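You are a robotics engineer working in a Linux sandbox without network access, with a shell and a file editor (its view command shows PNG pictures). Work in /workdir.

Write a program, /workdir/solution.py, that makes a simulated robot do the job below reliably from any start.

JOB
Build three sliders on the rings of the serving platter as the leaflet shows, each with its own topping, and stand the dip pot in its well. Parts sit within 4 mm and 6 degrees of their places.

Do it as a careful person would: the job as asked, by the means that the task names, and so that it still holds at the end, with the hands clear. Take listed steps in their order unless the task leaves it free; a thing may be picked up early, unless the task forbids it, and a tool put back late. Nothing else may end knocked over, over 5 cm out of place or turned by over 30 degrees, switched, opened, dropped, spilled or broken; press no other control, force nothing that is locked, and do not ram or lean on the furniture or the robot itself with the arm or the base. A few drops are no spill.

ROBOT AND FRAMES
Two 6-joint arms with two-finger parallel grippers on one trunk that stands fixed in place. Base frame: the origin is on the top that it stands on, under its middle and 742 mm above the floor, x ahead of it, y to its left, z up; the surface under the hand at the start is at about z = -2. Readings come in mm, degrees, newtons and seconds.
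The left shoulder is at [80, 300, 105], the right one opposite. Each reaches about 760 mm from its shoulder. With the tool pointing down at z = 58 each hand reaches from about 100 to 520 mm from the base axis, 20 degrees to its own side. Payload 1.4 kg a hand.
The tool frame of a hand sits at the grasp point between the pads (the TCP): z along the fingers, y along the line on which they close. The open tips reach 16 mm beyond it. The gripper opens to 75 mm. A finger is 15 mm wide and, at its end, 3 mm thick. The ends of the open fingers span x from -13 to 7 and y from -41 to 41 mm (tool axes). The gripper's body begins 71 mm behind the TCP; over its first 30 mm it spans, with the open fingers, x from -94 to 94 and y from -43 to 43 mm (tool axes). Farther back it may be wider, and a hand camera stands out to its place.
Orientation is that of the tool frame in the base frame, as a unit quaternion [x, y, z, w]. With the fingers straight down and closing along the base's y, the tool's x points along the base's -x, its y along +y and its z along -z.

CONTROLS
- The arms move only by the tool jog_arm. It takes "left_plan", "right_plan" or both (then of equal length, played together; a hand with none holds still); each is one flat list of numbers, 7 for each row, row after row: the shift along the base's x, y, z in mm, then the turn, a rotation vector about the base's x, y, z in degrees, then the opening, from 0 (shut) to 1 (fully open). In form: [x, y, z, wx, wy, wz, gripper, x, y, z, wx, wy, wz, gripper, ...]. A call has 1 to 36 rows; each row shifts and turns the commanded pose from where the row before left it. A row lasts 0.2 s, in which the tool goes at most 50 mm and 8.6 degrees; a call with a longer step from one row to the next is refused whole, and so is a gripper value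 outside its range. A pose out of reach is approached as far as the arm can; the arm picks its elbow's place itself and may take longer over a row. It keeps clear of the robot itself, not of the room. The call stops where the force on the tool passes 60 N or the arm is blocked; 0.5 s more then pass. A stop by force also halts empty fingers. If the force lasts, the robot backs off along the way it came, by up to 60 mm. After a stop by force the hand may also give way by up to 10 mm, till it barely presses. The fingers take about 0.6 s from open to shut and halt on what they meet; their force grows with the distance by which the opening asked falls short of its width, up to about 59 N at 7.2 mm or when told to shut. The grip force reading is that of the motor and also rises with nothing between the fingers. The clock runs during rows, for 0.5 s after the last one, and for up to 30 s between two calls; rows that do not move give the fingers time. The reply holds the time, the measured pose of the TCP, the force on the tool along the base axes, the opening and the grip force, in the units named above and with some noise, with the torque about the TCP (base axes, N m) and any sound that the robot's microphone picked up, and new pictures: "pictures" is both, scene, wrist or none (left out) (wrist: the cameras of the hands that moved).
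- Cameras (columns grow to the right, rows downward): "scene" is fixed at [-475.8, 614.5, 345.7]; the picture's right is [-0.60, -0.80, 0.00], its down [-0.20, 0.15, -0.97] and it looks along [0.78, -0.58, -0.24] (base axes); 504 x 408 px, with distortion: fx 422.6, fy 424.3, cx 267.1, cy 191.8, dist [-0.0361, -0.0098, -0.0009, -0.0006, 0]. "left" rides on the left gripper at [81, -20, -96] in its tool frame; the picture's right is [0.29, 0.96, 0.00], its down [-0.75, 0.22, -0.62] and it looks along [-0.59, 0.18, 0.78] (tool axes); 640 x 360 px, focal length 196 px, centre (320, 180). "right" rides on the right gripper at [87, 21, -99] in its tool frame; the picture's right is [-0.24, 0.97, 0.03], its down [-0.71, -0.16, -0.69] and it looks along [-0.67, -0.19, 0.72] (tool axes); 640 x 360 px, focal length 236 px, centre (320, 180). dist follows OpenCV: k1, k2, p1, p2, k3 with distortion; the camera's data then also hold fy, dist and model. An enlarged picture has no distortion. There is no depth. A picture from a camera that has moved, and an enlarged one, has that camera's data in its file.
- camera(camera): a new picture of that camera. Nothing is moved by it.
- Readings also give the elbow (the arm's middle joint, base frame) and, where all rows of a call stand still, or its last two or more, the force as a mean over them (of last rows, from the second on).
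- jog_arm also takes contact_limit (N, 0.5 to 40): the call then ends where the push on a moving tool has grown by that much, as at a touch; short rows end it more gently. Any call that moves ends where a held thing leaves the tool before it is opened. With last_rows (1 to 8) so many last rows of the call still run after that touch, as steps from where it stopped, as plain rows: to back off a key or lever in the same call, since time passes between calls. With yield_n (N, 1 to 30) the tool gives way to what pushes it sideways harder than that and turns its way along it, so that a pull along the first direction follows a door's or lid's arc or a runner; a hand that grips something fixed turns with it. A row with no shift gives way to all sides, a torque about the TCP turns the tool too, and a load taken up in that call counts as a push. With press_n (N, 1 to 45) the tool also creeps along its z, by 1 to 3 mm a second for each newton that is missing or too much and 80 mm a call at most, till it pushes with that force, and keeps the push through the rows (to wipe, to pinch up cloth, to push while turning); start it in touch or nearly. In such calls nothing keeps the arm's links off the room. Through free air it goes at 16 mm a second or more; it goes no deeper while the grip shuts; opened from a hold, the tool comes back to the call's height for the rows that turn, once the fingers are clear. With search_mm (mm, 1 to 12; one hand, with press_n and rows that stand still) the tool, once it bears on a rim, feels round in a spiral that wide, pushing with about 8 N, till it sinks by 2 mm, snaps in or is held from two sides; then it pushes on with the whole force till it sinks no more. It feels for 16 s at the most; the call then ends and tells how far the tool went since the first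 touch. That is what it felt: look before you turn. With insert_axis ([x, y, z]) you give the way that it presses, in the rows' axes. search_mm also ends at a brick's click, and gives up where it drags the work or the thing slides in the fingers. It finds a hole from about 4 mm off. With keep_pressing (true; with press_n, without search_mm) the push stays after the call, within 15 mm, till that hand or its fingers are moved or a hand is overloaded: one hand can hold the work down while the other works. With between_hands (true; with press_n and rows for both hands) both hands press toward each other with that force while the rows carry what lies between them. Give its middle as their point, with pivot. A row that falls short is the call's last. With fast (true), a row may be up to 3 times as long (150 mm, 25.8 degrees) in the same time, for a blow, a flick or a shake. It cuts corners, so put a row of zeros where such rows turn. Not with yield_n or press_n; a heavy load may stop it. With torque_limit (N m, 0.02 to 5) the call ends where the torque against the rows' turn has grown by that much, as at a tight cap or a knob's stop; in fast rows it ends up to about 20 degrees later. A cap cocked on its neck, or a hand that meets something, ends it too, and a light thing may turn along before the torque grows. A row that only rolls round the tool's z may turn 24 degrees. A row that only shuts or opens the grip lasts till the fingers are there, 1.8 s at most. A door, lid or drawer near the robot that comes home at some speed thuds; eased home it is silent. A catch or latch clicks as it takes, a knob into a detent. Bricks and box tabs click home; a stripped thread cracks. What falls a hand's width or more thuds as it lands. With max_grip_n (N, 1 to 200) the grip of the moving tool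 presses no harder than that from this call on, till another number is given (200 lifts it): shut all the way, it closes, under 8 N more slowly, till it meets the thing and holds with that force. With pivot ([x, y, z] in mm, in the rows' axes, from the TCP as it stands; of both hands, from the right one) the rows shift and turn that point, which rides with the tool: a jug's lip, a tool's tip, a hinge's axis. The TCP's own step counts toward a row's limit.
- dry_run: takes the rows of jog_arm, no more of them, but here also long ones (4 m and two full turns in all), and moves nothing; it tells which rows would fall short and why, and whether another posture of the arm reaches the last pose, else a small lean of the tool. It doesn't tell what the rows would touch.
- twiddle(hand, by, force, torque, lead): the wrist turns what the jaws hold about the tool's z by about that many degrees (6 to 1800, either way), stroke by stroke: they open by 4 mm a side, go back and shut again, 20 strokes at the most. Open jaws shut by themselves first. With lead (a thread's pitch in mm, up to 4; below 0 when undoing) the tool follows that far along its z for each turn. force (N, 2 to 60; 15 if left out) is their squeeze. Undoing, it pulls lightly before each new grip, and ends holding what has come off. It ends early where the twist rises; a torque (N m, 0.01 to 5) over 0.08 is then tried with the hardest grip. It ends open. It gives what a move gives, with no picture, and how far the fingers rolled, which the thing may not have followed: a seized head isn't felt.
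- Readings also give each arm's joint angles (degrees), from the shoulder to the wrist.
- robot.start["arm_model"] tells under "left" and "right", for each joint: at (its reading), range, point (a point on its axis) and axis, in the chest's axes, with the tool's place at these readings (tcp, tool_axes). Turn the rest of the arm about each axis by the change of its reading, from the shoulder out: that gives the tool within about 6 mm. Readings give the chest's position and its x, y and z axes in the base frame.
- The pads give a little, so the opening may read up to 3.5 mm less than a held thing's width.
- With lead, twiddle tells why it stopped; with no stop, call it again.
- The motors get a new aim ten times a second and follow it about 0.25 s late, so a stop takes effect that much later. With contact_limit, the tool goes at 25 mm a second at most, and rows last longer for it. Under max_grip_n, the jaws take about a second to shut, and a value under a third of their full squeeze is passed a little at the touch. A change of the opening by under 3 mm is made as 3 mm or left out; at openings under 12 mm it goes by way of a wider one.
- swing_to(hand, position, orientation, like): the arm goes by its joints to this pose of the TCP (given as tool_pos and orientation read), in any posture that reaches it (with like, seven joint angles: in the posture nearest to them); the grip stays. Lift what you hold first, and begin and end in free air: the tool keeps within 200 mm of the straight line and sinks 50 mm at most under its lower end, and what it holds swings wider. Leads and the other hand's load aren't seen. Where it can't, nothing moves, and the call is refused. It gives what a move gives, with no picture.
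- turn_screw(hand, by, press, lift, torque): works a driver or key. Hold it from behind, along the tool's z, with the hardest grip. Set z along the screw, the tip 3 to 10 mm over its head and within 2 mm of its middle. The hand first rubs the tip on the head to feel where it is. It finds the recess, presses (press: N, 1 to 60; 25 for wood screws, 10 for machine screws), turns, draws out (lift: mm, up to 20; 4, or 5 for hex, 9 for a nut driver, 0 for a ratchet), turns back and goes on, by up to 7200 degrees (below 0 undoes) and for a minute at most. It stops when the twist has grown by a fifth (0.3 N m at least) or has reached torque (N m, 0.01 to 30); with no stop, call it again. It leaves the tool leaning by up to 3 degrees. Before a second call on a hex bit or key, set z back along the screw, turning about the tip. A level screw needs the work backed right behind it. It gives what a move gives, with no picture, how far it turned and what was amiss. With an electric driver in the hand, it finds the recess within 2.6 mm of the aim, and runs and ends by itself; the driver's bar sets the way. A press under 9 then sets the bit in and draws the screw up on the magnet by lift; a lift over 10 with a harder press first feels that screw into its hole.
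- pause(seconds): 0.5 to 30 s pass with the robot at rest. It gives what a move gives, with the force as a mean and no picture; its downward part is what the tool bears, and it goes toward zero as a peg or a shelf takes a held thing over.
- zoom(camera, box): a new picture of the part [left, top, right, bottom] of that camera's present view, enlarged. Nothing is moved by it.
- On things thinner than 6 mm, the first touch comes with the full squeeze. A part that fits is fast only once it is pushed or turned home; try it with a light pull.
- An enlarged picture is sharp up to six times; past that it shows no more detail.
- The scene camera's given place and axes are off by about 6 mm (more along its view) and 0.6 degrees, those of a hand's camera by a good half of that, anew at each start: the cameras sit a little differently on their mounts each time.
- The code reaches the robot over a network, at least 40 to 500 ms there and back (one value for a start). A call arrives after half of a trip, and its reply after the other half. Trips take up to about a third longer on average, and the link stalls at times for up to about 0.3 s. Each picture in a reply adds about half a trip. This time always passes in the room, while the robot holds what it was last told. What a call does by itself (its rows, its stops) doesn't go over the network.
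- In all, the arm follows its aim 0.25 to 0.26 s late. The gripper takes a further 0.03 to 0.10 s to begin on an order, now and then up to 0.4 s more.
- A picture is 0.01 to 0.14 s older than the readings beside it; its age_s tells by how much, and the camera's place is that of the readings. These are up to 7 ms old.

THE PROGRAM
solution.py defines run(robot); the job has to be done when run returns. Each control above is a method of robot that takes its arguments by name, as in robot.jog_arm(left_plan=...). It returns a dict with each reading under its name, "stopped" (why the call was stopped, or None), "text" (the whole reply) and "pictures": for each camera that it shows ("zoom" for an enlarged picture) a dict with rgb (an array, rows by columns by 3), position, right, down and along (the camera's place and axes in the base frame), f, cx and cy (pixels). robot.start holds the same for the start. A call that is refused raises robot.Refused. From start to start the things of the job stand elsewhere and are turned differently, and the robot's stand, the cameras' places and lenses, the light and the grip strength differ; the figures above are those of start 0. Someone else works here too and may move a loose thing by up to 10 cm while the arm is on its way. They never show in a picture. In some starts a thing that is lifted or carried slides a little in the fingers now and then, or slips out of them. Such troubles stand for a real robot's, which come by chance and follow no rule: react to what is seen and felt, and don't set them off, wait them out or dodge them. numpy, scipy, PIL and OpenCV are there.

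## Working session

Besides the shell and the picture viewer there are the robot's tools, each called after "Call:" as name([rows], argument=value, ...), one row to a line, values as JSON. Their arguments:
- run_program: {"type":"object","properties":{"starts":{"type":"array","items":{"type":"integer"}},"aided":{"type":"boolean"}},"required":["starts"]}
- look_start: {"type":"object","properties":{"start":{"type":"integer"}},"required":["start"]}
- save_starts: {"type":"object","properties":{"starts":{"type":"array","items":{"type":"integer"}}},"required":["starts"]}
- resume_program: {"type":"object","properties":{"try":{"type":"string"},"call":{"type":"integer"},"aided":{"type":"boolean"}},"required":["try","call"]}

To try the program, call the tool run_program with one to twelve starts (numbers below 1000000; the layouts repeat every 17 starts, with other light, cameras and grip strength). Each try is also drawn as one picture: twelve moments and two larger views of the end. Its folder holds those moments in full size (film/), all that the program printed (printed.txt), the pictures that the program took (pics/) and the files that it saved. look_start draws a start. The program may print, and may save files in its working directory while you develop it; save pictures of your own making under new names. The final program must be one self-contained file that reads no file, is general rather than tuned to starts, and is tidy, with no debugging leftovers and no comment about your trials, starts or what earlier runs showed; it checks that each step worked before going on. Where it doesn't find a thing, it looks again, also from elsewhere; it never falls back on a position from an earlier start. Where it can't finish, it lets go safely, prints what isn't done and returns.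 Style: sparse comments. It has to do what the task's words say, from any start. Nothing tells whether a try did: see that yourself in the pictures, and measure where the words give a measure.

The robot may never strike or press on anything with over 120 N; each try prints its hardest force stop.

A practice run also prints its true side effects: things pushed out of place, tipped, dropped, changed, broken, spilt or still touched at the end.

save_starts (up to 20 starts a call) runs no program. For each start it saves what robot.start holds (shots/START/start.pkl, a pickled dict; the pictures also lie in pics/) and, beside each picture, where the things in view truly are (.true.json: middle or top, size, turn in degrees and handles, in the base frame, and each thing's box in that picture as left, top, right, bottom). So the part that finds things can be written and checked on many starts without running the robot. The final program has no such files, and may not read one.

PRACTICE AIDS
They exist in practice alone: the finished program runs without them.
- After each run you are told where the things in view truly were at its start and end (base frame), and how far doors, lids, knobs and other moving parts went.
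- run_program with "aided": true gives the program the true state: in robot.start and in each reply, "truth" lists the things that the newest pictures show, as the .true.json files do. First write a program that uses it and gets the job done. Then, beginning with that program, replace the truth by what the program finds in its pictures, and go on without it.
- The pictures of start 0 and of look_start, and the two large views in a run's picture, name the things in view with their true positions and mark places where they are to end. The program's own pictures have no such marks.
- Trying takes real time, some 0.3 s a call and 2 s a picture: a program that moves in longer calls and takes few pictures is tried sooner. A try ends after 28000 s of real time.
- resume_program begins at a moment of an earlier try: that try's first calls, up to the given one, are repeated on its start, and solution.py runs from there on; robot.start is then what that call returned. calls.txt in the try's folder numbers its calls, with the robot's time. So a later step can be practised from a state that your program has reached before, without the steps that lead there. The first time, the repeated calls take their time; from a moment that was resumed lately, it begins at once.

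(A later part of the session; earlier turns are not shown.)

View /workdir/dev/m1.png

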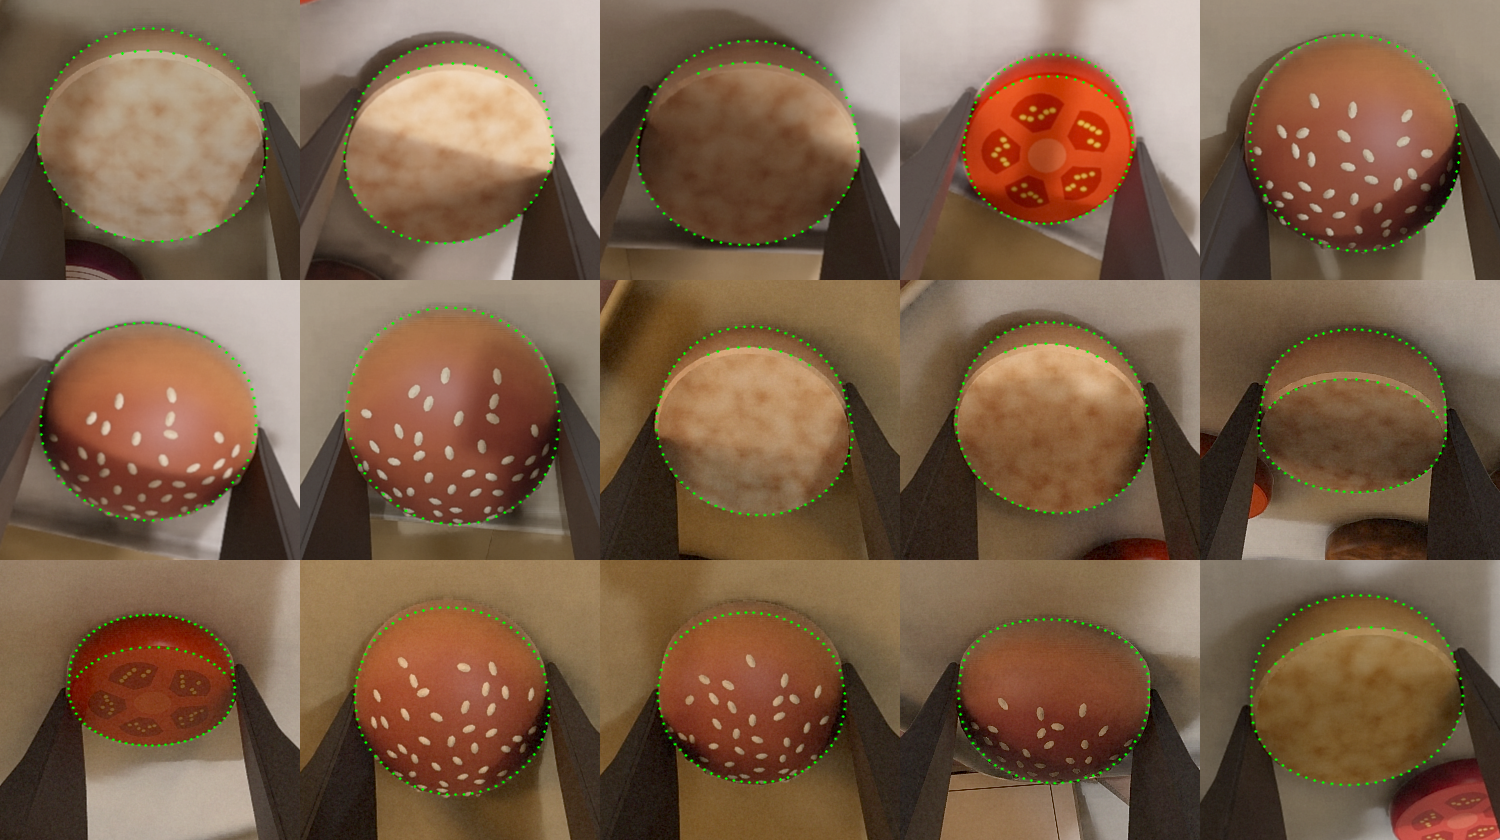

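```bash
cd /workdir/dev; cat src/a_head.py src/b_vision.py
```

```text
"""Build three sliders on the serving platter and stand the dip pot in its well.

The hand cameras fit the outlines of the parts and the platter. All fits go into one
adjustment that finds the things, their common size and the errors of the arms together.
"""
from copy import copy
from itertools import combinations, product
from types import SimpleNamespace

import cv2
import numpy as np
from numpy.linalg import inv, norm, solve
from scipy.ndimage import gaussian_filter1d
from scipy.optimize import least_squares, linear_sum_assignment
from scipy.spatial.transform import Rotation

DEG = np.pi / 180
UP = np.array([0., 0., 1.])
DOWN = np.diag([-1., 1., -1.])

# Shapes in mm at nominal size, as (radius, height) from the foot up.
PROFILE = {
    'dip pot': [(21.5, 0), (23, 2), (26, 35), (25.2, 36)],
    'bottom bun': [(26.5, 0), (28.5, 2.5), (29, 6), (29, 14.5), (28.3, 16)],
    'patty': [(24.8, 0), (26.8, 2), (27.3, 5), (27.3, 9), (26.8, 12), (24.8, 14)],
    'tomato': [(24.8, 0), (25.8, 2), (25.8, 8), (24.8, 10)],
    'onion': [(24, 0), (25, 2), (25, 8), (24, 10)],
    'pineapple': [(26.8, 0), (27.5, 1.5), (27.5, 9.5), (26.8, 11)],
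    'top bun': [(27.5, 0), (29, 3), (29, 9), (27.5, 14.5), (24, 19.5), (19, 23.5), (12, 26.5), (4, 28)],
}
KINDS = list(PROFILE)
HEIGHT = {kind: shape[-1][1] for kind, shape in PROFILE.items()}
RADIUS = {kind: max(shape)[0] for kind, shape in PROFILE.items()}
RIM = {'dip pot': (23.8, 35.3), 'bottom bun': (28.3, 16), 'tomato': (25.2, 10), 'onion': (22.8, 10),
       'pineapple': (26.8, 11)}
SAUCE = (23.2, 29)
TRAY, TRAY_FLOOR, TRAY_RIM = np.array([162.5, 132.5, 0.]), 3.8, 12.

# Mean and spread of each kind's appearance().
LOOKS = {
    'dip pot': ([3.75, 1.05, 0.31, -1.85, -1.8], [0.35, 0.25, 0.25, 0.7, 0.45]),
    'bottom bun': ([5.0, 0.23, 0.44, -2.3, -2.0], [0.25, 0.1, 0.12, 0.3, 0.3]),
    'patty': ([4.1, 0.64, 0.44, -1.5, -1.6], [0.3, 0.12, 0.2, 0.3, 0.3]),
    'tomato': ([4.45, 1.27, 0.51, -1.45, -1.45], [0.25, 0.23, 0.42, 0.25, 0.3]),
    'onion': ([5.0, 0.23, 0.02, -2.2, -1.95], [0.25, 0.1, 0.1, 0.45, 0.55]),
    'pineapple': ([4.9, 0.25, 1.15, -1.9, -0.65], [0.25, 0.11, 0.25, 0.3, 0.3]),
    'top bun': ([4.47, 0.55, 0.52, -0.85, -1.2], [0.25, 0.15, 0.15, 0.3, 0.3]),
}

# The platter's frame lies in the middle of its top.
BOARD, BOARD_HEIGHT = np.array([149.5, 79.5, 0.]), 18.
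RINGS, RING_RADIUS = np.array([[-97., -32, 0], [0, -32, 0], [97, -32, 0]]), 33.
WELL, WELL_RADIUS, WELL_DEPTH = np.array([48.4, 44, 0]), 24., 7.

# The leaflet: the pot first, then these layers, each listed from the ring farthest from the well.
LAYERS = [['bottom bun'] * 3, ['patty'] * 3, ['tomato', 'onion', 'pineapple'], ['top bun'] * 3]
KIT = ['dip pot'] + sum(LAYERS, [])

# Sections of a finger in the tool frame: z, least x, greatest x, thickness.
FINGER = [(16, -7, 4.3, 2.6), (-8, -27, 3.3, 8), (-20, -38, 5, 13), (-40, -70, 8, 20), (-50, -95, 9, 23),
          (-62, -95, 9, 25)]
PAD, TIPS = 0.7, np.array([0., 0., 16.])


def rot(v):
    return cv2.Rodrigues(np.array(v, float))[0]


def rotvec(R):
    return cv2.Rodrigues(np.array(R, float))[0][:, 0]


def skew(v):
    return np.array([[0, -v[2], v[1]], [v[2], 0, -v[0]], [-v[1], v[0], 0]])


def lever(v):
    """Maps a small shift and turn at one point to those at a point v away."""
    M = np.eye(6)
    M[:3, 3:] = -skew(v)
    return M


def twice(R):
    M = np.zeros((6, 6))
    M[:3, :3] = M[3:, 3:] = R
    return M


def lean(axis):
    """The least rotation that takes the vertical to this axis."""
    v = np.cross(UP, axis)
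    return rot(v / (norm(v) + 1e-12) * np.arctan2(norm(v), axis[2]))


def apart(a, b):
    return norm(a[..., :2] - b[..., :2], axis=-1)


def circle(radius, z, n):
    a = (np.arange(n) + 0.5) * 2 * np.pi / n
    e = np.column_stack([np.cos(a), np.sin(a), 0 * a])
    return e * radius + z * UP, np.cross(UP, e)


def finger(width, side):
    return np.array([[[x, side * (width / 2 + PAD + y), z] for x, y in ((a, 0), (b, 0), (b, t), (a, t))]
                     for z, a, b, t in FINGER])


CLOUD = {kind: np.vstack([circle(r, z, 72)[0] for r, z in shape]) for kind, shape in PROFILE.items()}


class Unfinished(Exception):
    pass


class View:
    """A hand camera's picture, with the camera's pose and a map of what hides what."""

    def __init__(self, picture):
        self.image = picture['rgb'].astype(np.float32)
        self.f, self.centre = picture['f'], np.array([picture['cx'], picture['cy']]) - 0.5
        self.p = np.array(picture['position'], float)
        self.R = rot(rotvec(np.column_stack([picture['right'], picture['down'], picture['along']])))
        self.cover = np.zeros(self.image.shape[:2], np.uint8)

    def project(self, X):
        d = (X - self.p) @ self.R
        return self.centre + self.f * d[..., :2] / np.maximum(d[..., 2:], 5.)

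    def sample(self, u, image=None):
        u = np.float32(u)
        return cv2.remap(self.image if image is None else image, u[..., 0], u[..., 1], cv2.INTER_LINEAR,
                         borderMode=cv2.BORDER_REPLICATE)

    def sees(self, u, rank=200):
        u = np.float32(u)
        return cv2.remap(self.cover, u[..., 0], u[..., 1], cv2.INTER_NEAREST,
                         borderValue=255).reshape(u.shape[:-1]) <= rank

    def hide(self, X, rank):
        if ((X - self.p) @ self.R[:, 2]).min() > 10:
            hull = cv2.convexHull(np.int32(np.rint(self.project(X))))
            cv2.fillConvexPoly(self.cover, hull, rank)
            cv2.polylines(self.cover, [hull], True, rank, int(self.f / 70))


def tones(rgb):
    v = np.log(rgb + 12)
    return np.stack([np.log(rgb.mean(-1) + 12), v[..., 0] - v[..., 1], v[..., 1] - v[..., 2]], -1)


def directions(rgb, faint):
    """Per pixel, the direction of its edge as a doubled angle, near unit length where the edge is not faint."""
    smooth = cv2.GaussianBlur(tones(rgb), (0, 0), 1) * np.float32([1, 2.5, 2.5])
    gx, gy = cv2.Sobel(smooth, -1, 1, 0) / 8, cv2.Sobel(smooth, -1, 0, 1) / 8
    a, b = (gx * gx - gy * gy).sum(-1), (2 * gx * gy).sum(-1)
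    return np.dstack([a, b]) / (np.hypot(a, b) + faint ** 2)[..., None]


def circles(view, z, centre, half, radii, least):
    """Centres of round outlines on a level plane, best first."""
    cell = 2.
    t = np.arange(-half, half + 1, cell)
    X = np.stack(np.broadcast_arrays(centre[0] + t[None], centre[1] + t[:, None], z), -1)
    u = view.project(X)
    free = np.float32(view.sees(u))
    a, b = directions(view.sample(u), 0.03).transpose(2, 0, 1) * free
    n = int(max(radii) / cell) + 4
    y, x = np.mgrid[-n:n + 1, -n:n + 1] * cell
    angle, best = 2 * np.arctan2(y, x), 0
    for radius in radii:
        k = np.exp(-0.5 * ((np.hypot(x, y) - radius) / 1.6) ** 2)
        k /= k.sum()
        score = cv2.filter2D(a, -1, k * np.cos(angle)) + cv2.filter2D(b, -1, k * np.sin(angle))
        best = np.maximum(best, score / np.maximum(cv2.filter2D(free, -1, k), 0.75))
    peaks = (best >= cv2.dilate(best, np.ones((19, 19)))) & (best > least)
    return X[peaks][np.argsort(-best[peaks])]


def outline(view, kind, p, R, size):
    """Points, tangents and types of the edges that a thing shows, in its own frame."""
    eye = solve(R, view.p - p) / size
    if kind == 'ring':
        edges = [(*circle(RING_RADIUS, 0, 48), 'line')]
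    elif kind == 'platter':
        P, T = circle(1, 0, 48)
        edges = [(c + RING_RADIUS * P, T, 'line') for c in RINGS] + [(WELL + WELL_RADIUS * P, T, 'wood')]
        corners = BOARD * [[-1, -1, 0], [1, -1, 0], [1, 1, 0], [-1, 1, 0]]
        for a, b in zip(corners, np.roll(corners, -1, 0)):
            t = np.linspace(0.04, 0.96, int(norm(b - a) / 12))[:, None]
            edges.append((a + t * (b - a), (b - a) / 300 + 0 * t, 'wood'))
    else:
        P = CLOUD[kind]
        u = view.project(p + size * P @ R.T)
        hull = cv2.convexHull(np.float32(u), returnPoints=False)[:, 0]
        hull = np.r_[hull, hull[0]]
        way = np.r_[0, np.cumsum(norm(np.diff(u[hull], axis=0), axis=1))]
        t = (np.arange(72) / 72 + [[-0.006], [0], [0.006]]) % 1 * way[-1]
        before, here, after = np.stack([np.interp(t, way, P[hull, k]) for k in range(3)], -1)
        edges = [(here, (after - before) / 2, 'step' if kind == 'dip pot' else 'colour')]
        if kind in RIM:
            radius, z = RIM[kind]
            Q, T = circle(radius, z, 64)
            shown = (Q[:, :2] @ eye[:2] > radius * (radius + 0.25 * norm(eye))) | (kind == 'onion')
            if kind == 'dip pot':
                drop = (eye[2] - SAUCE[1]) / max(eye[2] - z, 1)
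                shown = norm((eye + (Q - eye) * drop)[:, :2], axis=1) < SAUCE[0]
                S = circle(*SAUCE, 64)[0]
                inside = norm((eye + (S - eye) / drop)[:, :2], axis=1) < radius
                edges.append((S[inside], T[inside], 'colour'))
            edges.append((Q[shown], T[shown], 'step'))
    return (np.vstack([e[0] for e in edges]), np.vstack([e[1] for e in edges]),
            np.concatenate([np.full(len(e[0]), e[2]) for e in edges]))


def edge_strength(view, u, normal, types, step, count, width):
    """Edge strength across an outline, plain and as a share between 0 and 1."""
    at = u[:, None] + (np.arange(-count - 8, count + 9) * step[:, None])[..., None] * normal[:, None]
    side = (normal[:, ::-1] * [1, -1] * width[:, None])[:, None]
    strip = np.mean([view.sample(at + k * side) for k in (-1, -0.5, 0, 0.5, 1)], 0)
    mean = gaussian_filter1d(strip, 3, axis=1) + 12
    level = norm(mean, axis=2)
    change = 4 * gaussian_filter1d(strip, 1.6, axis=1, order=1)
    grey = (change * mean).sum(2) / level
    # Shadows change brightness alone, so food is outlined mostly by its change of hue.
    hue = np.maximum((change ** 2).sum(2) - grey ** 2, 0)
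    edge = np.sqrt(9 * hue + (np.where(types == 'colour', 0.3, 1)[:, None] * grey) ** 2)
    light = gaussian_filter1d(strip.sum(2), 2, axis=1)
    flanks = np.roll(light, 8, 1), np.roll(light, -8, 1)
    ridge = (light - sum(flanks) / 2) * (light - np.maximum(*flanks) > 0.5 * abs(flanks[0] - flanks[1]))
    plain = np.where((types == 'line')[:, None], ridge, edge)
    return plain[:, 8:-8], (plain ** 2 / (plain ** 2 + (0.25 * level) ** 2))[:, 8:-8]


def fit(view, kind, p, R, size, reach=4., tilt=1.5, rank=200):
    """Moves a thing's outline onto the edges near it. Gives None if too little of it is in view."""
    p0, R0 = p, R
    ray = (p - view.p) / norm(p - view.p)
    prior = np.eye(6) / (tilt * DEG) ** 2
    prior[:3, :3] = inv(np.eye(3) + np.outer(ray, ray)) / reach ** 2
    for stage, tolerance in enumerate([reach] + [3.] * (2 if tilt > 5 else 0) + [2., 1.2, 0.8]):
        P, T, types = outline(view, kind, p, R, size)
        X, T = p + size * P @ R.T, T @ R.T
        u, d = view.project(X), (X - view.p) @ view.R
        n = (view.project(X + T) - view.project(X - T))[:, ::-1] * [1, -1]
        n /= norm(n, axis=1)[:, None] + 1e-9
        shown = view.sees(u + 2.5 * n, rank) & view.sees(u - 2.5 * n, rank) & (d[:, 2] > 30)
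        if shown.sum() < 20:
            return None
        X, u, d, n, types = X[shown], u[shown], d[shown], n[shown], types[shown]
        g = np.column_stack([n, -(n * d[:, :2]).sum(1) / d[:, 2]]) * (view.f / d[:, 2:]) @ view.R.T
        px = norm(g, axis=1)
        step, count, rows = np.maximum(0.3 * px, 0.5), int(5 * tolerance + 4), np.arange(len(u))
        plain, share = edge_strength(view, u, n, types, step, count, 1.2 * px)
        if stage == 0:
            t = np.linspace(-reach, reach, 2 * int(reach) + 1)
            shifts = np.stack(np.meshgrid(t, t, np.linspace(-reach, reach, 7)), -1).reshape(-1, 3) @ lean(ray).T
            k = np.clip(np.rint(shifts @ g.T / step).astype(int) + count, 0, 2 * count)
            p = p + shifts[np.argmax(share[rows, k].mean(1) - 0.02 * (shifts @ prior[:3, :3] * shifts).sum(1))]
            continue
        offset = np.arange(-count, count + 1) * step[:, None]
        limit = tolerance * np.maximum(px, 1.2)
        share[:, 1:-1] *= (plain[:, 1:-1] > plain[:, :-2]) & (plain[:, 1:-1] >= plain[:, 2:])
        k = 1 + (share * np.exp(-0.5 * (offset / limit[:, None] / 1.5) ** 2))[:, 1:-1].argmax(1)
        a, b, c = plain[rows, k - 1], plain[rows, k], plain[rows, k + 1]
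        found = offset[rows, k] + step * np.clip(0.5 * (a - c) / np.minimum(a - 2 * b + c, -1e-9), -1, 1)
        weight = share[rows, k] * np.where(types == 'wood', 0.15, 1) / (0.4 ** 2 + (0.35 * px) ** 2)
        J = np.hstack([g, np.cross(X - p, g)])
        pull, x = prior @ np.r_[p - p0, rotvec(R @ inv(R0))], np.zeros(6)
        for _ in range(5):
            w = weight / (1 + ((found - J @ x) / limit / 0.7) ** 2) ** 2
            information = J.T @ (w[:, None] * J)
            x = solve(information + prior, J.T @ (w * found) - pull)
        p, R = p + x[:3], rot(x[3:]) @ R
    on_edge = (abs(found - J @ x) < 1.3 * limit) & (share[rows, k] > 0.2)
    return SimpleNamespace(kind=kind, p=p, R=R, size=size, information=information, shown=shown.mean(),
                           match=on_edge.mean(), evidence=share[rows, k] @ on_edge, points=u + found[:, None] * n, on_edge=on_edge)


def appearance(view, found, rank=200):
    """Brightness, two hues, and the contrast of the light and dark specks on a part's top."""
    radii = np.arange(3, 20, 2.)
    z = {'dip pot': 32 + 0 * radii, 'top bun': 28 - radii ** 2 / 85}.get(found.kind, HEIGHT[found.kind] + 0 * radii)
    P = np.vstack([circle(r, h, int(3 * r))[0] for r, h in zip(radii, z)])
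    u = view.project(found.p + found.size * P @ found.R.T)
    u = u[view.sees(u, rank)]
    if len(u) < 120:
        return None
    T = tones(view.sample(u[None])[0])
    dark, middle, light = np.percentile(T[:, 0], [7, 50, 93])
    return np.r_[np.median(T, 0), np.log(light - middle + 0.03), np.log(middle - dark + 0.03)]


def likeness(view, found, rank=200):
    """Between 0 and 1: how well outline and colours agree with the kind that was fitted."""
    if found is None:
        return 0.
    shape = np.clip((found.match - 0.4) / 0.45, 0, 1)
    if found.kind == 'platter':
        return shape

    def band(radius, z):
        u = view.project(found.p + found.size * circle(radius, z, 48)[0] @ found.R.T)
        return np.median(tones(view.sample(u[None])[0]), 0)

    if found.kind == 'ring':
        return shape * (norm(band(18, 0) - band(41, 0)) < 0.4)
    if found.kind == 'dip pot':
        shape *= np.clip((band(8, 32)[1] - band(25, 33)[1]) / 0.45, 0.1, 1)
    seen = appearance(view, found, rank)
    if seen is None:
        return 0.
    mean, spread = LOOKS[found.kind]
    return shape / (1 + (np.sum(((seen - mean) / spread) ** 2) / 16) ** 2)


def confirmed(view, found, rank=200):
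    """Whether a thing is where it was expected. Unlike likeness(), this puts up with shadow and glare."""
    if found is None or found.match < 0.55:
        return False
    if found.kind == 'platter' or (found.match > 0.85 and found.shown > 0.6):
        return True
    seen = appearance(view, found, rank)
    mean, spread = LOOKS[found.kind]
    return seen is not None and norm(((seen - mean) / spread)[1:3]) < 4


def fingertips(views, width):
    """How far the camera sits from its stated place, from the open tips in views given in the tool frame."""
    view, edges = views[0], np.mean([directions(view.image, 0.05) for view in views], 0)
    tips, seen, scores = [], [], []
    for side in (-1, 1):
        X = finger(width, side)[:2].reshape(-1, 3)
        u = view.project(X)
        hull = cv2.convexHull(np.float32(u), returnPoints=False)[:, 0]
        points, expected = [], []
        for a, b in zip(hull, np.roll(hull, -1)):
            if min(a, b) < 4:
                d = u[b] - u[a]
                count, angle = 16 if max(a, b) > 3 else int(norm(d) / 2) + 1, 2 * np.arctan2(-d[0], d[1])
                points += [u[a] + (i + 0.5) / count * d for i in range(count)]
                expected += [(np.cos(angle), np.sin(angle))] * count
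        best = np.zeros(2)
        for t in (np.arange(-40., 41), np.linspace(-1, 1, 17)):
            shifts = best + np.stack(np.meshgrid(t, t), -1).reshape(-1, 2)
            score = (view.sample(np.array(points) + shifts[:, None], edges) * expected).sum(2).mean(1)
            best = shifts[score.argmax()]
        tips.append(X[:4].mean(0))
        seen.append(view.project(tips[-1]) + best)
        scores.append(score.max())
    result = least_squares(lambda d: (view.project(np.array(tips) - d) - seen).ravel(), np.zeros(3))
    print('      tip residual', result.fun, np.round(scores, 2).tolist())  #D
    return result.x, min(scores) * (abs(result.fun).max() < 5 and norm(result.x) < 22)
```

```bash
cd /workdir/dev; cat src/c_arm.py src/d_scene.py
```

```text
class Arm:
    """Kinematics of one arm, its latest readings, and the errors that separate them from the truth."""

    # Expected errors: joint zeros, joint gains, sag with reach, base shift and turn, tool shift and turn.
    SPREAD = np.r_[np.array([.7, .9, .7, 2.5, 2.5, 2.5, .15, .3, .3, .3, .5, .15, .3, .3]) * DEG,
                   9, 7, 4, np.array([.6, .9, .3]) * DEG, 1, 1, 1, np.full(3, .4 * DEG)]

    def __init__(self, name, start):
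        model, chest, real = start['arm_model'][name], np.array(start['chest position']), [0, 1, 3, 4, 5, 6]
        self.name, self.side = name, 1 if name == 'left' else -1
        self.limits = ((np.array(model['range']) - np.array(model['at'])[:, None]) * DEG)[real]
        self.points = np.array(model['point'])[real] + chest
        self.axes = np.array([a / norm(a) for a in np.array(model['axis'])[real]])
        self.tcp, self.tool = model['tcp'] + chest, rot(rotvec(np.array(model['tool_axes']).T))
        self.base = self.points[0] * [1, 1, 0]
        self.wrist = self.points[5] + self.axes[5] * ((self.points[4] - self.points[5]) @ self.axes[5])
        self.errors, self.slack = np.zeros(len(self.SPREAD)), np.zeros(6)
        self.opening, self.held = 75., None
        self.read(start)
        view = View(start['pictures'][name])
        self.stated_eye, self.eye_axes = (view.p - self.p) @ self.R, self.R.T @ view.R
        self.eye = self.stated_eye

    def read(self, reply):
        self.p = np.array(reply[self.name + '_tool_pos'], float)
        self.R = Rotation.from_quat(reply[self.name + '_orientation']).as_matrix()
        self.width = reply[self.name + '_grip_width']

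    def joints(self, p, R):
        """Joint angles, counted from those at the start, and how many degrees they stay within their limits."""
        turn = R @ self.tool.T
        wrist, rest = p + turn @ (self.wrist - self.tcp) - self.base, self.wrist - self.base
        swing = np.arctan2(wrist[1], wrist[0]) - np.arctan2(rest[1], rest[0])
        back, across = rot(-swing * UP), self.axes[1]
        plane = np.cross(across, UP) - 1j * UP
        roll_axis = back @ turn @ self.axes[5]
        yaw = np.arcsin(self.axes[5] @ across) - np.arcsin(np.clip(roll_axis @ across, -1, 1))
        pitch = np.angle((roll_axis @ plane) / (self.axes[5] @ plane))
        roll = rotvec((rot(pitch * across) @ rot(yaw * self.axes[4])).T @ back @ turn) @ self.axes[5]
        upper, fore, hand = np.diff([*self.points[1:4], self.wrist], axis=0) @ plane
        span = (back @ wrist + self.base - self.points[1]) @ plane - hand * np.exp(1j * pitch)
        cosine = (abs(span) ** 2 - abs(upper) ** 2 - abs(fore) ** 2) / (2 * abs(upper * fore))
        bend = np.arccos(np.clip(cosine, -1, 1))
        elbow = bend - np.angle(fore / upper)
        shoulder = np.angle(span / (upper + fore * np.exp(1j * elbow)))
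        q = np.array([swing * self.axes[0, 2], shoulder, elbow, pitch - shoulder - elbow, yaw, roll])
        return q, min(*(q - self.limits[:, 0]), *(self.limits[:, 1] - q), bend - 22 * DEG) / DEG

    def locate(self, q, slack):
        """The hand's true pose at these joint angles, and how it depends on the errors."""
        e = self.errors
        blend = np.hstack([np.eye(6), np.diag(q), q[1] * np.eye(6)[:, 2:4]])
        R = rot(e[17:20])
        t = self.base + e[14:17] - R @ self.base
        points, axes = [], []
        for point, axis, angle in zip(self.points, self.axes, q + blend @ e[:14]):
            points.append(R @ point + t)
            axes.append(R @ axis)
            R = R @ rot(angle * axis)
            t = points[-1] - R @ point
        p, R = R @ (self.tcp + self.tool @ e[20:23]) + t, R @ self.tool @ rot(e[23:26])
        by_joint = np.vstack([np.cross(axes, p - points).T, np.transpose(axes)])
        return p + slack[:3], rot(slack[3:]) @ R, np.hstack([by_joint @ blend, lever(p - self.base), twice(R)])

    def pose(self):
        return self.locate(self.joints(self.p, self.R)[0], self.slack)[:2]

    def reading_for(self, p, R):
        """What the arm reads when the hand truly is at this pose, and the joints' margin there."""
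        read_p, read_R = p, R
        for _ in range(4):
            q, margin = self.joints(read_p, read_R)
            true_p, true_R, _ = self.locate(q, self.slack)
            read_p, read_R = read_p + p - true_p, R @ true_R.T @ read_R
        return read_p, read_R, margin

    def nudge(self, shift):
        """A row that shifts the hand and leaves the wrist joints, which have the most play, as they are."""
        J = self.locate(self.joints(self.p, self.R)[0], self.slack)[2][:, :3]
        return np.r_[shift, J[3:] @ solve(J[:3], shift) / DEG]

    def bearing(self, p):
        return np.arctan2(p[1] - self.base[1], p[0] - self.base[0]) / DEG

    def station(self, outward, reach, z, tilt=0):
        bearing = self.side * outward
        return self.base + rot(bearing * DEG * UP) @ [reach, 0, z], attitude(bearing, tilt)


def attitude(yaw, tilt):
    """Fingers down, closing level, their tips leaning by tilt toward the direction yaw."""
    return rot(yaw * DEG * UP) @ rot([0, -tilt * DEG, 0]) @ DOWN


class Thing:
    """A part, by the middle of its foot, or the platter. Its height is rest @ (table, tray floor, size)."""

    def __init__(self, kind, p, R, rest):
        self.kind, self.p, self.R, self.rest = kind, p, R, rest
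        self.place = None


ON_TRAY = np.array([1., 1., 0.])


def on_platter(height=0.):
    return np.array([1., 0., BOARD_HEIGHT + height])


class Scene:
    """What the cameras have seen, and the estimate that explains it best."""

    # Table height, tray floor, common size; then for each kind its own size and the bias of its edges in pixels.
    USUAL = np.r_[-4, TRAY_FLOOR, 1, np.zeros(2 * len(KINDS))]
    SPREAD = np.r_[8, 0.3, 0.06, [0.01, 0.3] * len(KINDS)]

    def __init__(self, arms):
        self.arms, self.views, self.parts, self.platter, self.trays = arms, [], [], None, []
        self.common = self.USUAL.copy()

    @property
    def size(self):
        return self.common[2]

    def level(self, rest):
        return rest @ self.common[:3]

    def spot(self, point):
        return self.platter.p + self.size * self.platter.R @ point

    def top(self, part):
        return (part.p + self.size * CLOUD[part.kind] @ part.R.T)[:, 2].max()

    def covered(self, part):
        return any(apart(other.p, part.p) < 25 and other.p[2] > part.p[2] + 4 for other in self.parts)

    def add(self, arm, picture):
        view = View(picture)
        R = view.R @ arm.eye_axes.T
        view.q = arm.joints(view.p - R @ arm.stated_eye, R)[0]
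        view.arm, view.width, view.slack, view.seen = arm, arm.width, np.zeros(6), {}
        self.aim(view)
        self.mask(view)
        self.views.append(view)
        return view

    @staticmethod
    def aim(view):
        view.hand_p, view.hand_R, by_errors = view.arm.locate(view.q, view.slack)
        view.p, view.R = view.hand_p + view.hand_R @ view.arm.eye, view.hand_R @ view.arm.eye_axes
        return by_errors

    def mask(self, view):
        view.cover[:] = 0
        order = sorted(self.parts, key=lambda t: t.p[2] - apart(t.p, view.p))
        view.rank = {part: i + 1 for i, part in enumerate(order)}
        for part in order:
            view.hide(part.p + self.size * CLOUD[part.kind] @ part.R.T, view.rank[part])
        held = view.arm.held
        if held:
            view.hide(view.hand_p + (held.p + self.size * CLOUD[held.part.kind] @ held.R.T) @ view.hand_R.T, 200)
        for sections in (finger(view.width, -1), finger(view.width, 1)):
            for pair in zip(sections, sections[1:]):
                view.hide(view.hand_p + np.vstack(pair) @ view.hand_R.T, 255)

    @staticmethod
    def sighting(view, found):
        """A fit in the camera's frame, with the errors that averaging over edge points does not remove."""
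        d = (found.p - view.p) @ view.R
        information = twice(view.R.T) @ found.information @ twice(view.R)
        if found.kind == 'platter':
            noise, depth = np.diag([0.1] * 3 + [0.002] * 3) ** 2, 0.002
        else:
            noise, depth = np.diag([0.25 + 0.3 * norm(d) / view.f] * 3 + [0.03] * 3) ** 2, 0.008
            axis = found.R[:, 2] @ view.R
            noise[3:, 3:] += 100 * np.outer(axis, axis)
        noise[:3, :3] += depth ** 2 * np.outer(d, d)
        return SimpleNamespace(kind=found.kind, d=d / found.size, R=view.R.T @ found.R, shown=found.shown,
                               weight=solve(np.eye(6) + information @ noise, information))

    def sighted(self, view, sighting):
        """The pose that one sighting gives, and how its place depends on the common values."""
        factor = np.zeros(len(self.common))
        factor[2] = 1
        if sighting.kind in KINDS:
            i = 3 + 2 * KINDS.index(sighting.kind)
            factor[i:i + 2] = 1, sighting.d[2] / view.f / RADIUS[sighting.kind]
        ray = view.R @ sighting.d
        return view.p + ray * (factor @ self.common), view.R @ sighting.R, np.outer(ray, factor)

    def adjust(self, rounds=2):
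        """Robust least squares over the common values, the arms' errors, the things and each view's slack."""
        views = [view for view in self.views if view.seen]
        things = list(dict.fromkeys(thing for view in views for thing in view.seen))
        ends = np.cumsum([0, len(self.common)] + [len(Arm.SPREAD)] * 2 + [6] * len(things))
        index = {key: slice(a, b) for key, a, b in zip([self, *self.arms, *things], ends, ends[1:])}
        n, stiff = ends[-1], np.repeat([0.5, 0.2 * DEG], 3) ** -2
        for _ in range(rounds):
            H, b, slacks = np.zeros((n, n)), np.zeros(n), []
            prior = np.r_[self.SPREAD, Arm.SPREAD, Arm.SPREAD] ** -2
            H[np.diag_indices(n)] = np.r_[prior, np.tile([1e-4] * 3 + [1.] * 3, len(things))]
            b[:len(prior)] = -prior * np.concatenate([self.common - self.USUAL] + [a.errors for a in self.arms])
            for thing in things:
                if thing.rest is not None:
                    i = index[thing].start
                    columns = [0, 1, 2, i + 2, i + 3, i + 4]
                    J = np.hstack([np.outer([-1, 0, 0], thing.rest), np.eye(3)])
                    w = np.array([0.15 if thing.place is None else 0.5, 0.001, 0.001]) ** -2
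                    H[np.ix_(columns, columns)] += J.T * w @ J
                    b[columns] -= J.T * w @ [thing.p[2] - self.level(thing.rest), -thing.R[1, 2], thing.R[0, 2]]
            for view in views:
                by_errors = self.aim(view)
                columns = np.r_[(index[self], index[view.arm], *(index[thing] for thing in view.seen))]
                m, own = len(columns), np.eye(6 * len(view.seen))
                rows, weighted, misses = [], [], []
                for k, (thing, sighting) in enumerate(view.seen.items()):
                    p, R, by_common = self.sighted(view, sighting)
                    turn = rotvec(R @ thing.R.T) if thing.kind == 'platter' else skew(thing.R[:, 2]) @ R[:, 2]
                    miss, by_hand = np.concatenate([p - thing.p, turn]), lever(p - view.hand_p)
                    rows.append(np.hstack([np.vstack([by_common, 0 * by_common]), by_hand @ by_errors,
                                           -own[6 * k:6 * k + 6], by_hand]))
                    weighted.append(sighting.weight @ rows[-1] / (1 + miss @ sighting.weight @ miss / 20))
                    misses.append(miss)
                A, c = np.vstack(rows).T @ np.vstack(weighted), -np.concatenate(misses) @ np.vstack(weighted)
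                slack = solve(A[m:, m:] + np.diag(stiff), np.column_stack([A[m:, :m], c[m:] - stiff * view.slack]))
                H[np.ix_(columns, columns)] += A[:m, :m] - A[:m, m:] @ slack[:, :m]
                b[columns] += c[:m] - A[:m, m:] @ slack[:, m]
                slacks.append((columns, slack))
            x = solve(H, b)
            self.common += x[index[self]]
            for arm in self.arms:
                arm.errors += x[index[arm]]
            for thing in things:
                thing.p, thing.R = thing.p + x[index[thing]][:3], rot(x[index[thing]][3:]) @ thing.R
            for view, (columns, slack) in zip(views, slacks):
                view.slack = view.slack + slack[:, -1] - slack[:, :-1] @ x[columns]
        for view in self.views:
            self.aim(view)

    def detect(self, view, kinds, z, tilt=3.):
        """Things of these kinds that stand at about height z: the best fit and the likeness to each kind."""
        centre = view.p + view.R[:, 2] * 150
        spots = list(circles(view, z + 14, centre, 300, np.arange(21, 39, 1.5), 0.42)[:20])
        if 'dip pot' in kinds:
            spots += list(circles(view, z + 35, centre, 300, np.arange(20, 30, 1.5), 0.42)[:20])
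        detections = []
        for spot in spots:
            fits, scores = {}, {}
            for kind in kinds if spot[2] < z + 20 else ['dip pot']:
                foot = z + (BOARD_HEIGHT - TRAY_FLOOR) * (kind == 'ring')
                height = foot + {'ring': 0, 'dip pot': 34, 'bottom bun': 14, 'top bun': 12}.get(kind, 8)
                p = view.p + (spot - view.p) * (view.p[2] - height) / (view.p[2] - spot[2])
                guess = SimpleNamespace(kind=kind, p=np.r_[p[:2], foot], R=np.eye(3), size=self.size, match=1)
                if likeness(view, guess) > 0.02:
                    found = fit(view, kind, guess.p, guess.R, self.size, 12., tilt)
                    if found and found.shown > 0.55 and abs(found.p[2] - foot) < 0.15 * norm(p - view.p):
                        fits[kind], scores[kind] = found, likeness(view, found)
            if scores and max(scores.values()) > 0.25:
                detections.append((fits[max(scores, key=scores.get)], scores))
        detections.sort(key=lambda d: -max(d[1].values()) * d[0].match)
        return [d for i, d in enumerate(detections) if all(apart(d[0].p, e[0].p) > 35 for e in detections[:i])]

    def take_stock(self):
        """Builds the map from all views so far. Gives the names of what is still missing."""
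        self.parts, self.platter, entries = [], None, []
        for view in self.views:
            self.mask(view)
            if not hasattr(view, 'detections'):
                view.detections = [(self.sighting(view, found), scores)
                                   for found, scores in self.detect(view, KINDS + ['ring'], self.level(ON_TRAY))]
            entries += [(view, *detection) for detection in view.detections]
        entries.sort(key=lambda e: norm(e[1].d) / max(e[2].values()))
        for gate in (0, 18, 25, 30, 30):
            votes = {}
            for view in self.views:
                view.seen = {}
            for view, sighting, scores in entries:
                rest = on_platter() if sighting.kind == 'ring' else ON_TRAY
                ray = view.R @ sighting.d
                p = view.p + ray * ((self.level(rest) - view.p[2]) / ray[2] if gate else self.size)
                thing = min(votes, key=lambda t: apart(t.p, p), default=None)
                if thing is None or apart(thing.p, p) >= gate:
                    thing = Thing(sighting.kind, p, np.eye(3), rest)
                    votes[thing] = dict.fromkeys(KINDS + ['ring'], 0.)
                if thing.kind == sighting.kind:
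                    view.seen[thing] = sighting
                for kind, score in scores.items():
                    votes[thing][kind] += score ** 2 * min(1, (260 / norm(sighting.d)) ** 2)
            self.adjust(5)
        rings = [t for t in votes if max(votes[t], key=votes[t].get) == 'ring']
        others = [t for t in votes if t not in rings]
        table = np.array([[votes[t][kind] for kind in KIT] for t in others]).reshape(-1, len(KIT))
        missing = list(KIT)
        for i, j in zip(*linear_sum_assignment(table, maximize=True)):
            if table[i, j] > max(0.6, 0.4 * table[i].max()):
                self.parts.append(Thing(KIT[j], others[i].p, np.eye(3), ON_TRAY))
                missing.remove(KIT[j])
        self.platter = self.find_platter([ring.p for ring in rings], self.views)
        for _ in range(2):
            for view in self.views:
                self.track(view, 8.)
            self.adjust(4)
        return missing + ['platter'] * (self.platter is None)

    def find_platter(self, rings, views):
        guesses = []
        for (a, b), (i, j) in product(combinations(rings, 2), product(range(3), repeat=2)):
            if i != j and abs(apart(a, b) / apart(RINGS[i], RINGS[j]) / self.size - 1) < 0.1:
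                d = (b - a) * np.sign(j - i)
                R = rot(np.arctan2(d[1], d[0]) * UP)
                p = (a + b - self.size * R @ (RINGS[i] + RINGS[j])) / 2
                if all(apart(p, guess.p) > 20 for guess in guesses):
                    guesses.append(Thing('platter', np.r_[p[:2], self.level(on_platter())], R, on_platter()))
        evidence = {}
        for guess in guesses:
            fits = [fit(view, 'platter', guess.p, guess.R, self.size, 8.) for view in views]
            if any(found and found.match > 0.65 and found.shown > 0.4 for found in fits):
                evidence[guess] = sum(found.evidence for found in fits if found)
        print('platter evidence', np.round(sorted(evidence.values())))  #D
        return max(evidence, key=evidence.get, default=None)

    def find_trays(self):
        """The rims round the parts on either side of the platter, as middle, axes and half size."""
        for side in (-1, 1):
            P = np.array([part.p for part in self.parts if side * (part.p[1] - self.platter.p[1]) > 0])
            if not len(P):
                continue
            middle, t = np.r_[P.mean(0)[:2], self.common[0] + TRAY_RIM - 1], np.arange(-260, 261, 2.)
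            X = middle + np.stack(np.broadcast_arrays(t[None], t[:, None], 0), -1)
            edges, total = 0, 1e-3
            for view in self.views:
                u = view.project(X)
                weight = view.sees(u, 0) * ((X - view.p) @ view.R[:, 2] > 50) * (250 / norm(X - view.p, axis=2)) ** 4
                edges, total = edges + directions(view.sample(u), 0.03) @ [1, 1j] * weight, total + weight
            best = 0, None
            for angle in np.arange(180) * DEG:
                R, aligned = rot(angle * UP), np.real(edges / total * np.exp(-2j * angle))
                turned = cv2.warpAffine(aligned, cv2.getRotationMatrix2D((130, 130), angle / DEG, 1), aligned.shape)
                low, high = ((P - middle) @ R).min(0) - 20, ((P - middle) @ R).max(0) + 20
                lines = [gaussian_filter1d(image[(t > low[k]) & (t < high[k])].mean(0), 1.5)
                         for k, image in ((1, turned), (0, -turned.T))]
                for half in np.outer(np.arange(0.88, 1.1, 0.01), TRAY):
                    scores = np.array([(np.interp(t - h, t, line) + np.interp(t + h, t, line)) * (t - h < a) * (t + h > b)
                                       for line, h, a, b in zip(lines, half, low, high)])
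                    if scores.max(1).sum() > best[0]:
                        best = scores.max(1).sum(), (middle + R[:, :2] @ t[scores.argmax(1)], R, half)
            print('tray', round(best[0], 2), best[1][0], best[1][2] * 2, rotvec(best[1][1])[2] / DEG)  #D
            if best[0] > 1.5:
                self.trays.append(best[1])

    def track(self, view, reach):
        """Fits all known things in a view. Gives those that should be in plain sight and are not."""
        self.mask(view)
        view.seen, absent = {}, []
        for thing in [p for p in self.parts if not self.covered(p) and p.place is None] + [self.platter] * bool(self.platter):
            distance, rank = norm(thing.p - view.p), view.rank.get(thing, 0)
            if distance > 400:
                continue
            found = fit(view, thing.kind, thing.p, thing.R, self.size, reach, 8 if thing.rest is None else 1.5, rank)
            if found and found.shown > (0.15 if thing is self.platter else 0.45):
                if confirmed(view, found, rank):
                    view.seen[thing] = self.sighting(view, found)
                elif found.shown > 0.6 and distance < 280:
                    absent.append(thing)
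        return absent

    def forget(self, thing):
        """The thing has moved: its earlier sightings go on serving the arms' calibration only."""
        former = copy(thing)
        for view in self.views:
            if thing in view.seen:
                view.seen[former] = view.seen.pop(thing)

    def missing(self):
        kinds = list(KIT)
        for part in self.parts + [arm.held.part for arm in self.arms if arm.held]:
            kinds.remove(part.kind)
        return kinds

    def update(self, view):
        """Takes a new view in, following things that have shifted. Gives those that are gone."""
        absent = self.track(view, 8.)
        self.adjust()
        shifted = False
        for thing, sighting in list(view.seen.items()):
            p = self.sighted(view, sighting)[0]
            distance = norm(p - view.p)
            if sighting.shown > 0.6 and norm(np.cross(p - thing.p, p - view.p)) > (1 + distance / 100) * distance:
                print('   shifted', thing.kind, p - thing.p, distance)  #D
                del view.seen[thing]
                if distance < 260:
                    self.forget(thing)
                    view.seen[thing], thing.p, shifted = sighting, p, True
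        if shifted:
            self.adjust()
        view.arm.slack = view.slack
        return absent

    def discover(self, view, kinds):
        """A part of one of these kinds that is not on the map, at whatever height it lies."""
        best, part = 0.6, None
        highest = max([self.top(p) for p in self.parts if p.place is not None] + [self.level(on_platter())])
        for z in np.arange(self.level(ON_TRAY), highest + 10, 16):
            for found, scores in self.detect(view, sorted(set(kinds)), z, 10.):
                middle = found.p + HEIGHT[found.kind] / 2 * found.R[:, 2]
                known = any(apart(middle, p.p) < 35 and middle[2] < self.top(p) + 2 for p in self.parts)
                score = scores[found.kind] * (0.5 + found.match / 2)
                if score > best and not known and self.level(ON_TRAY) - 14 < found.p[2] < highest + 15:
                    best, part = score, Thing(found.kind, found.p, found.R, None)
        return part
```

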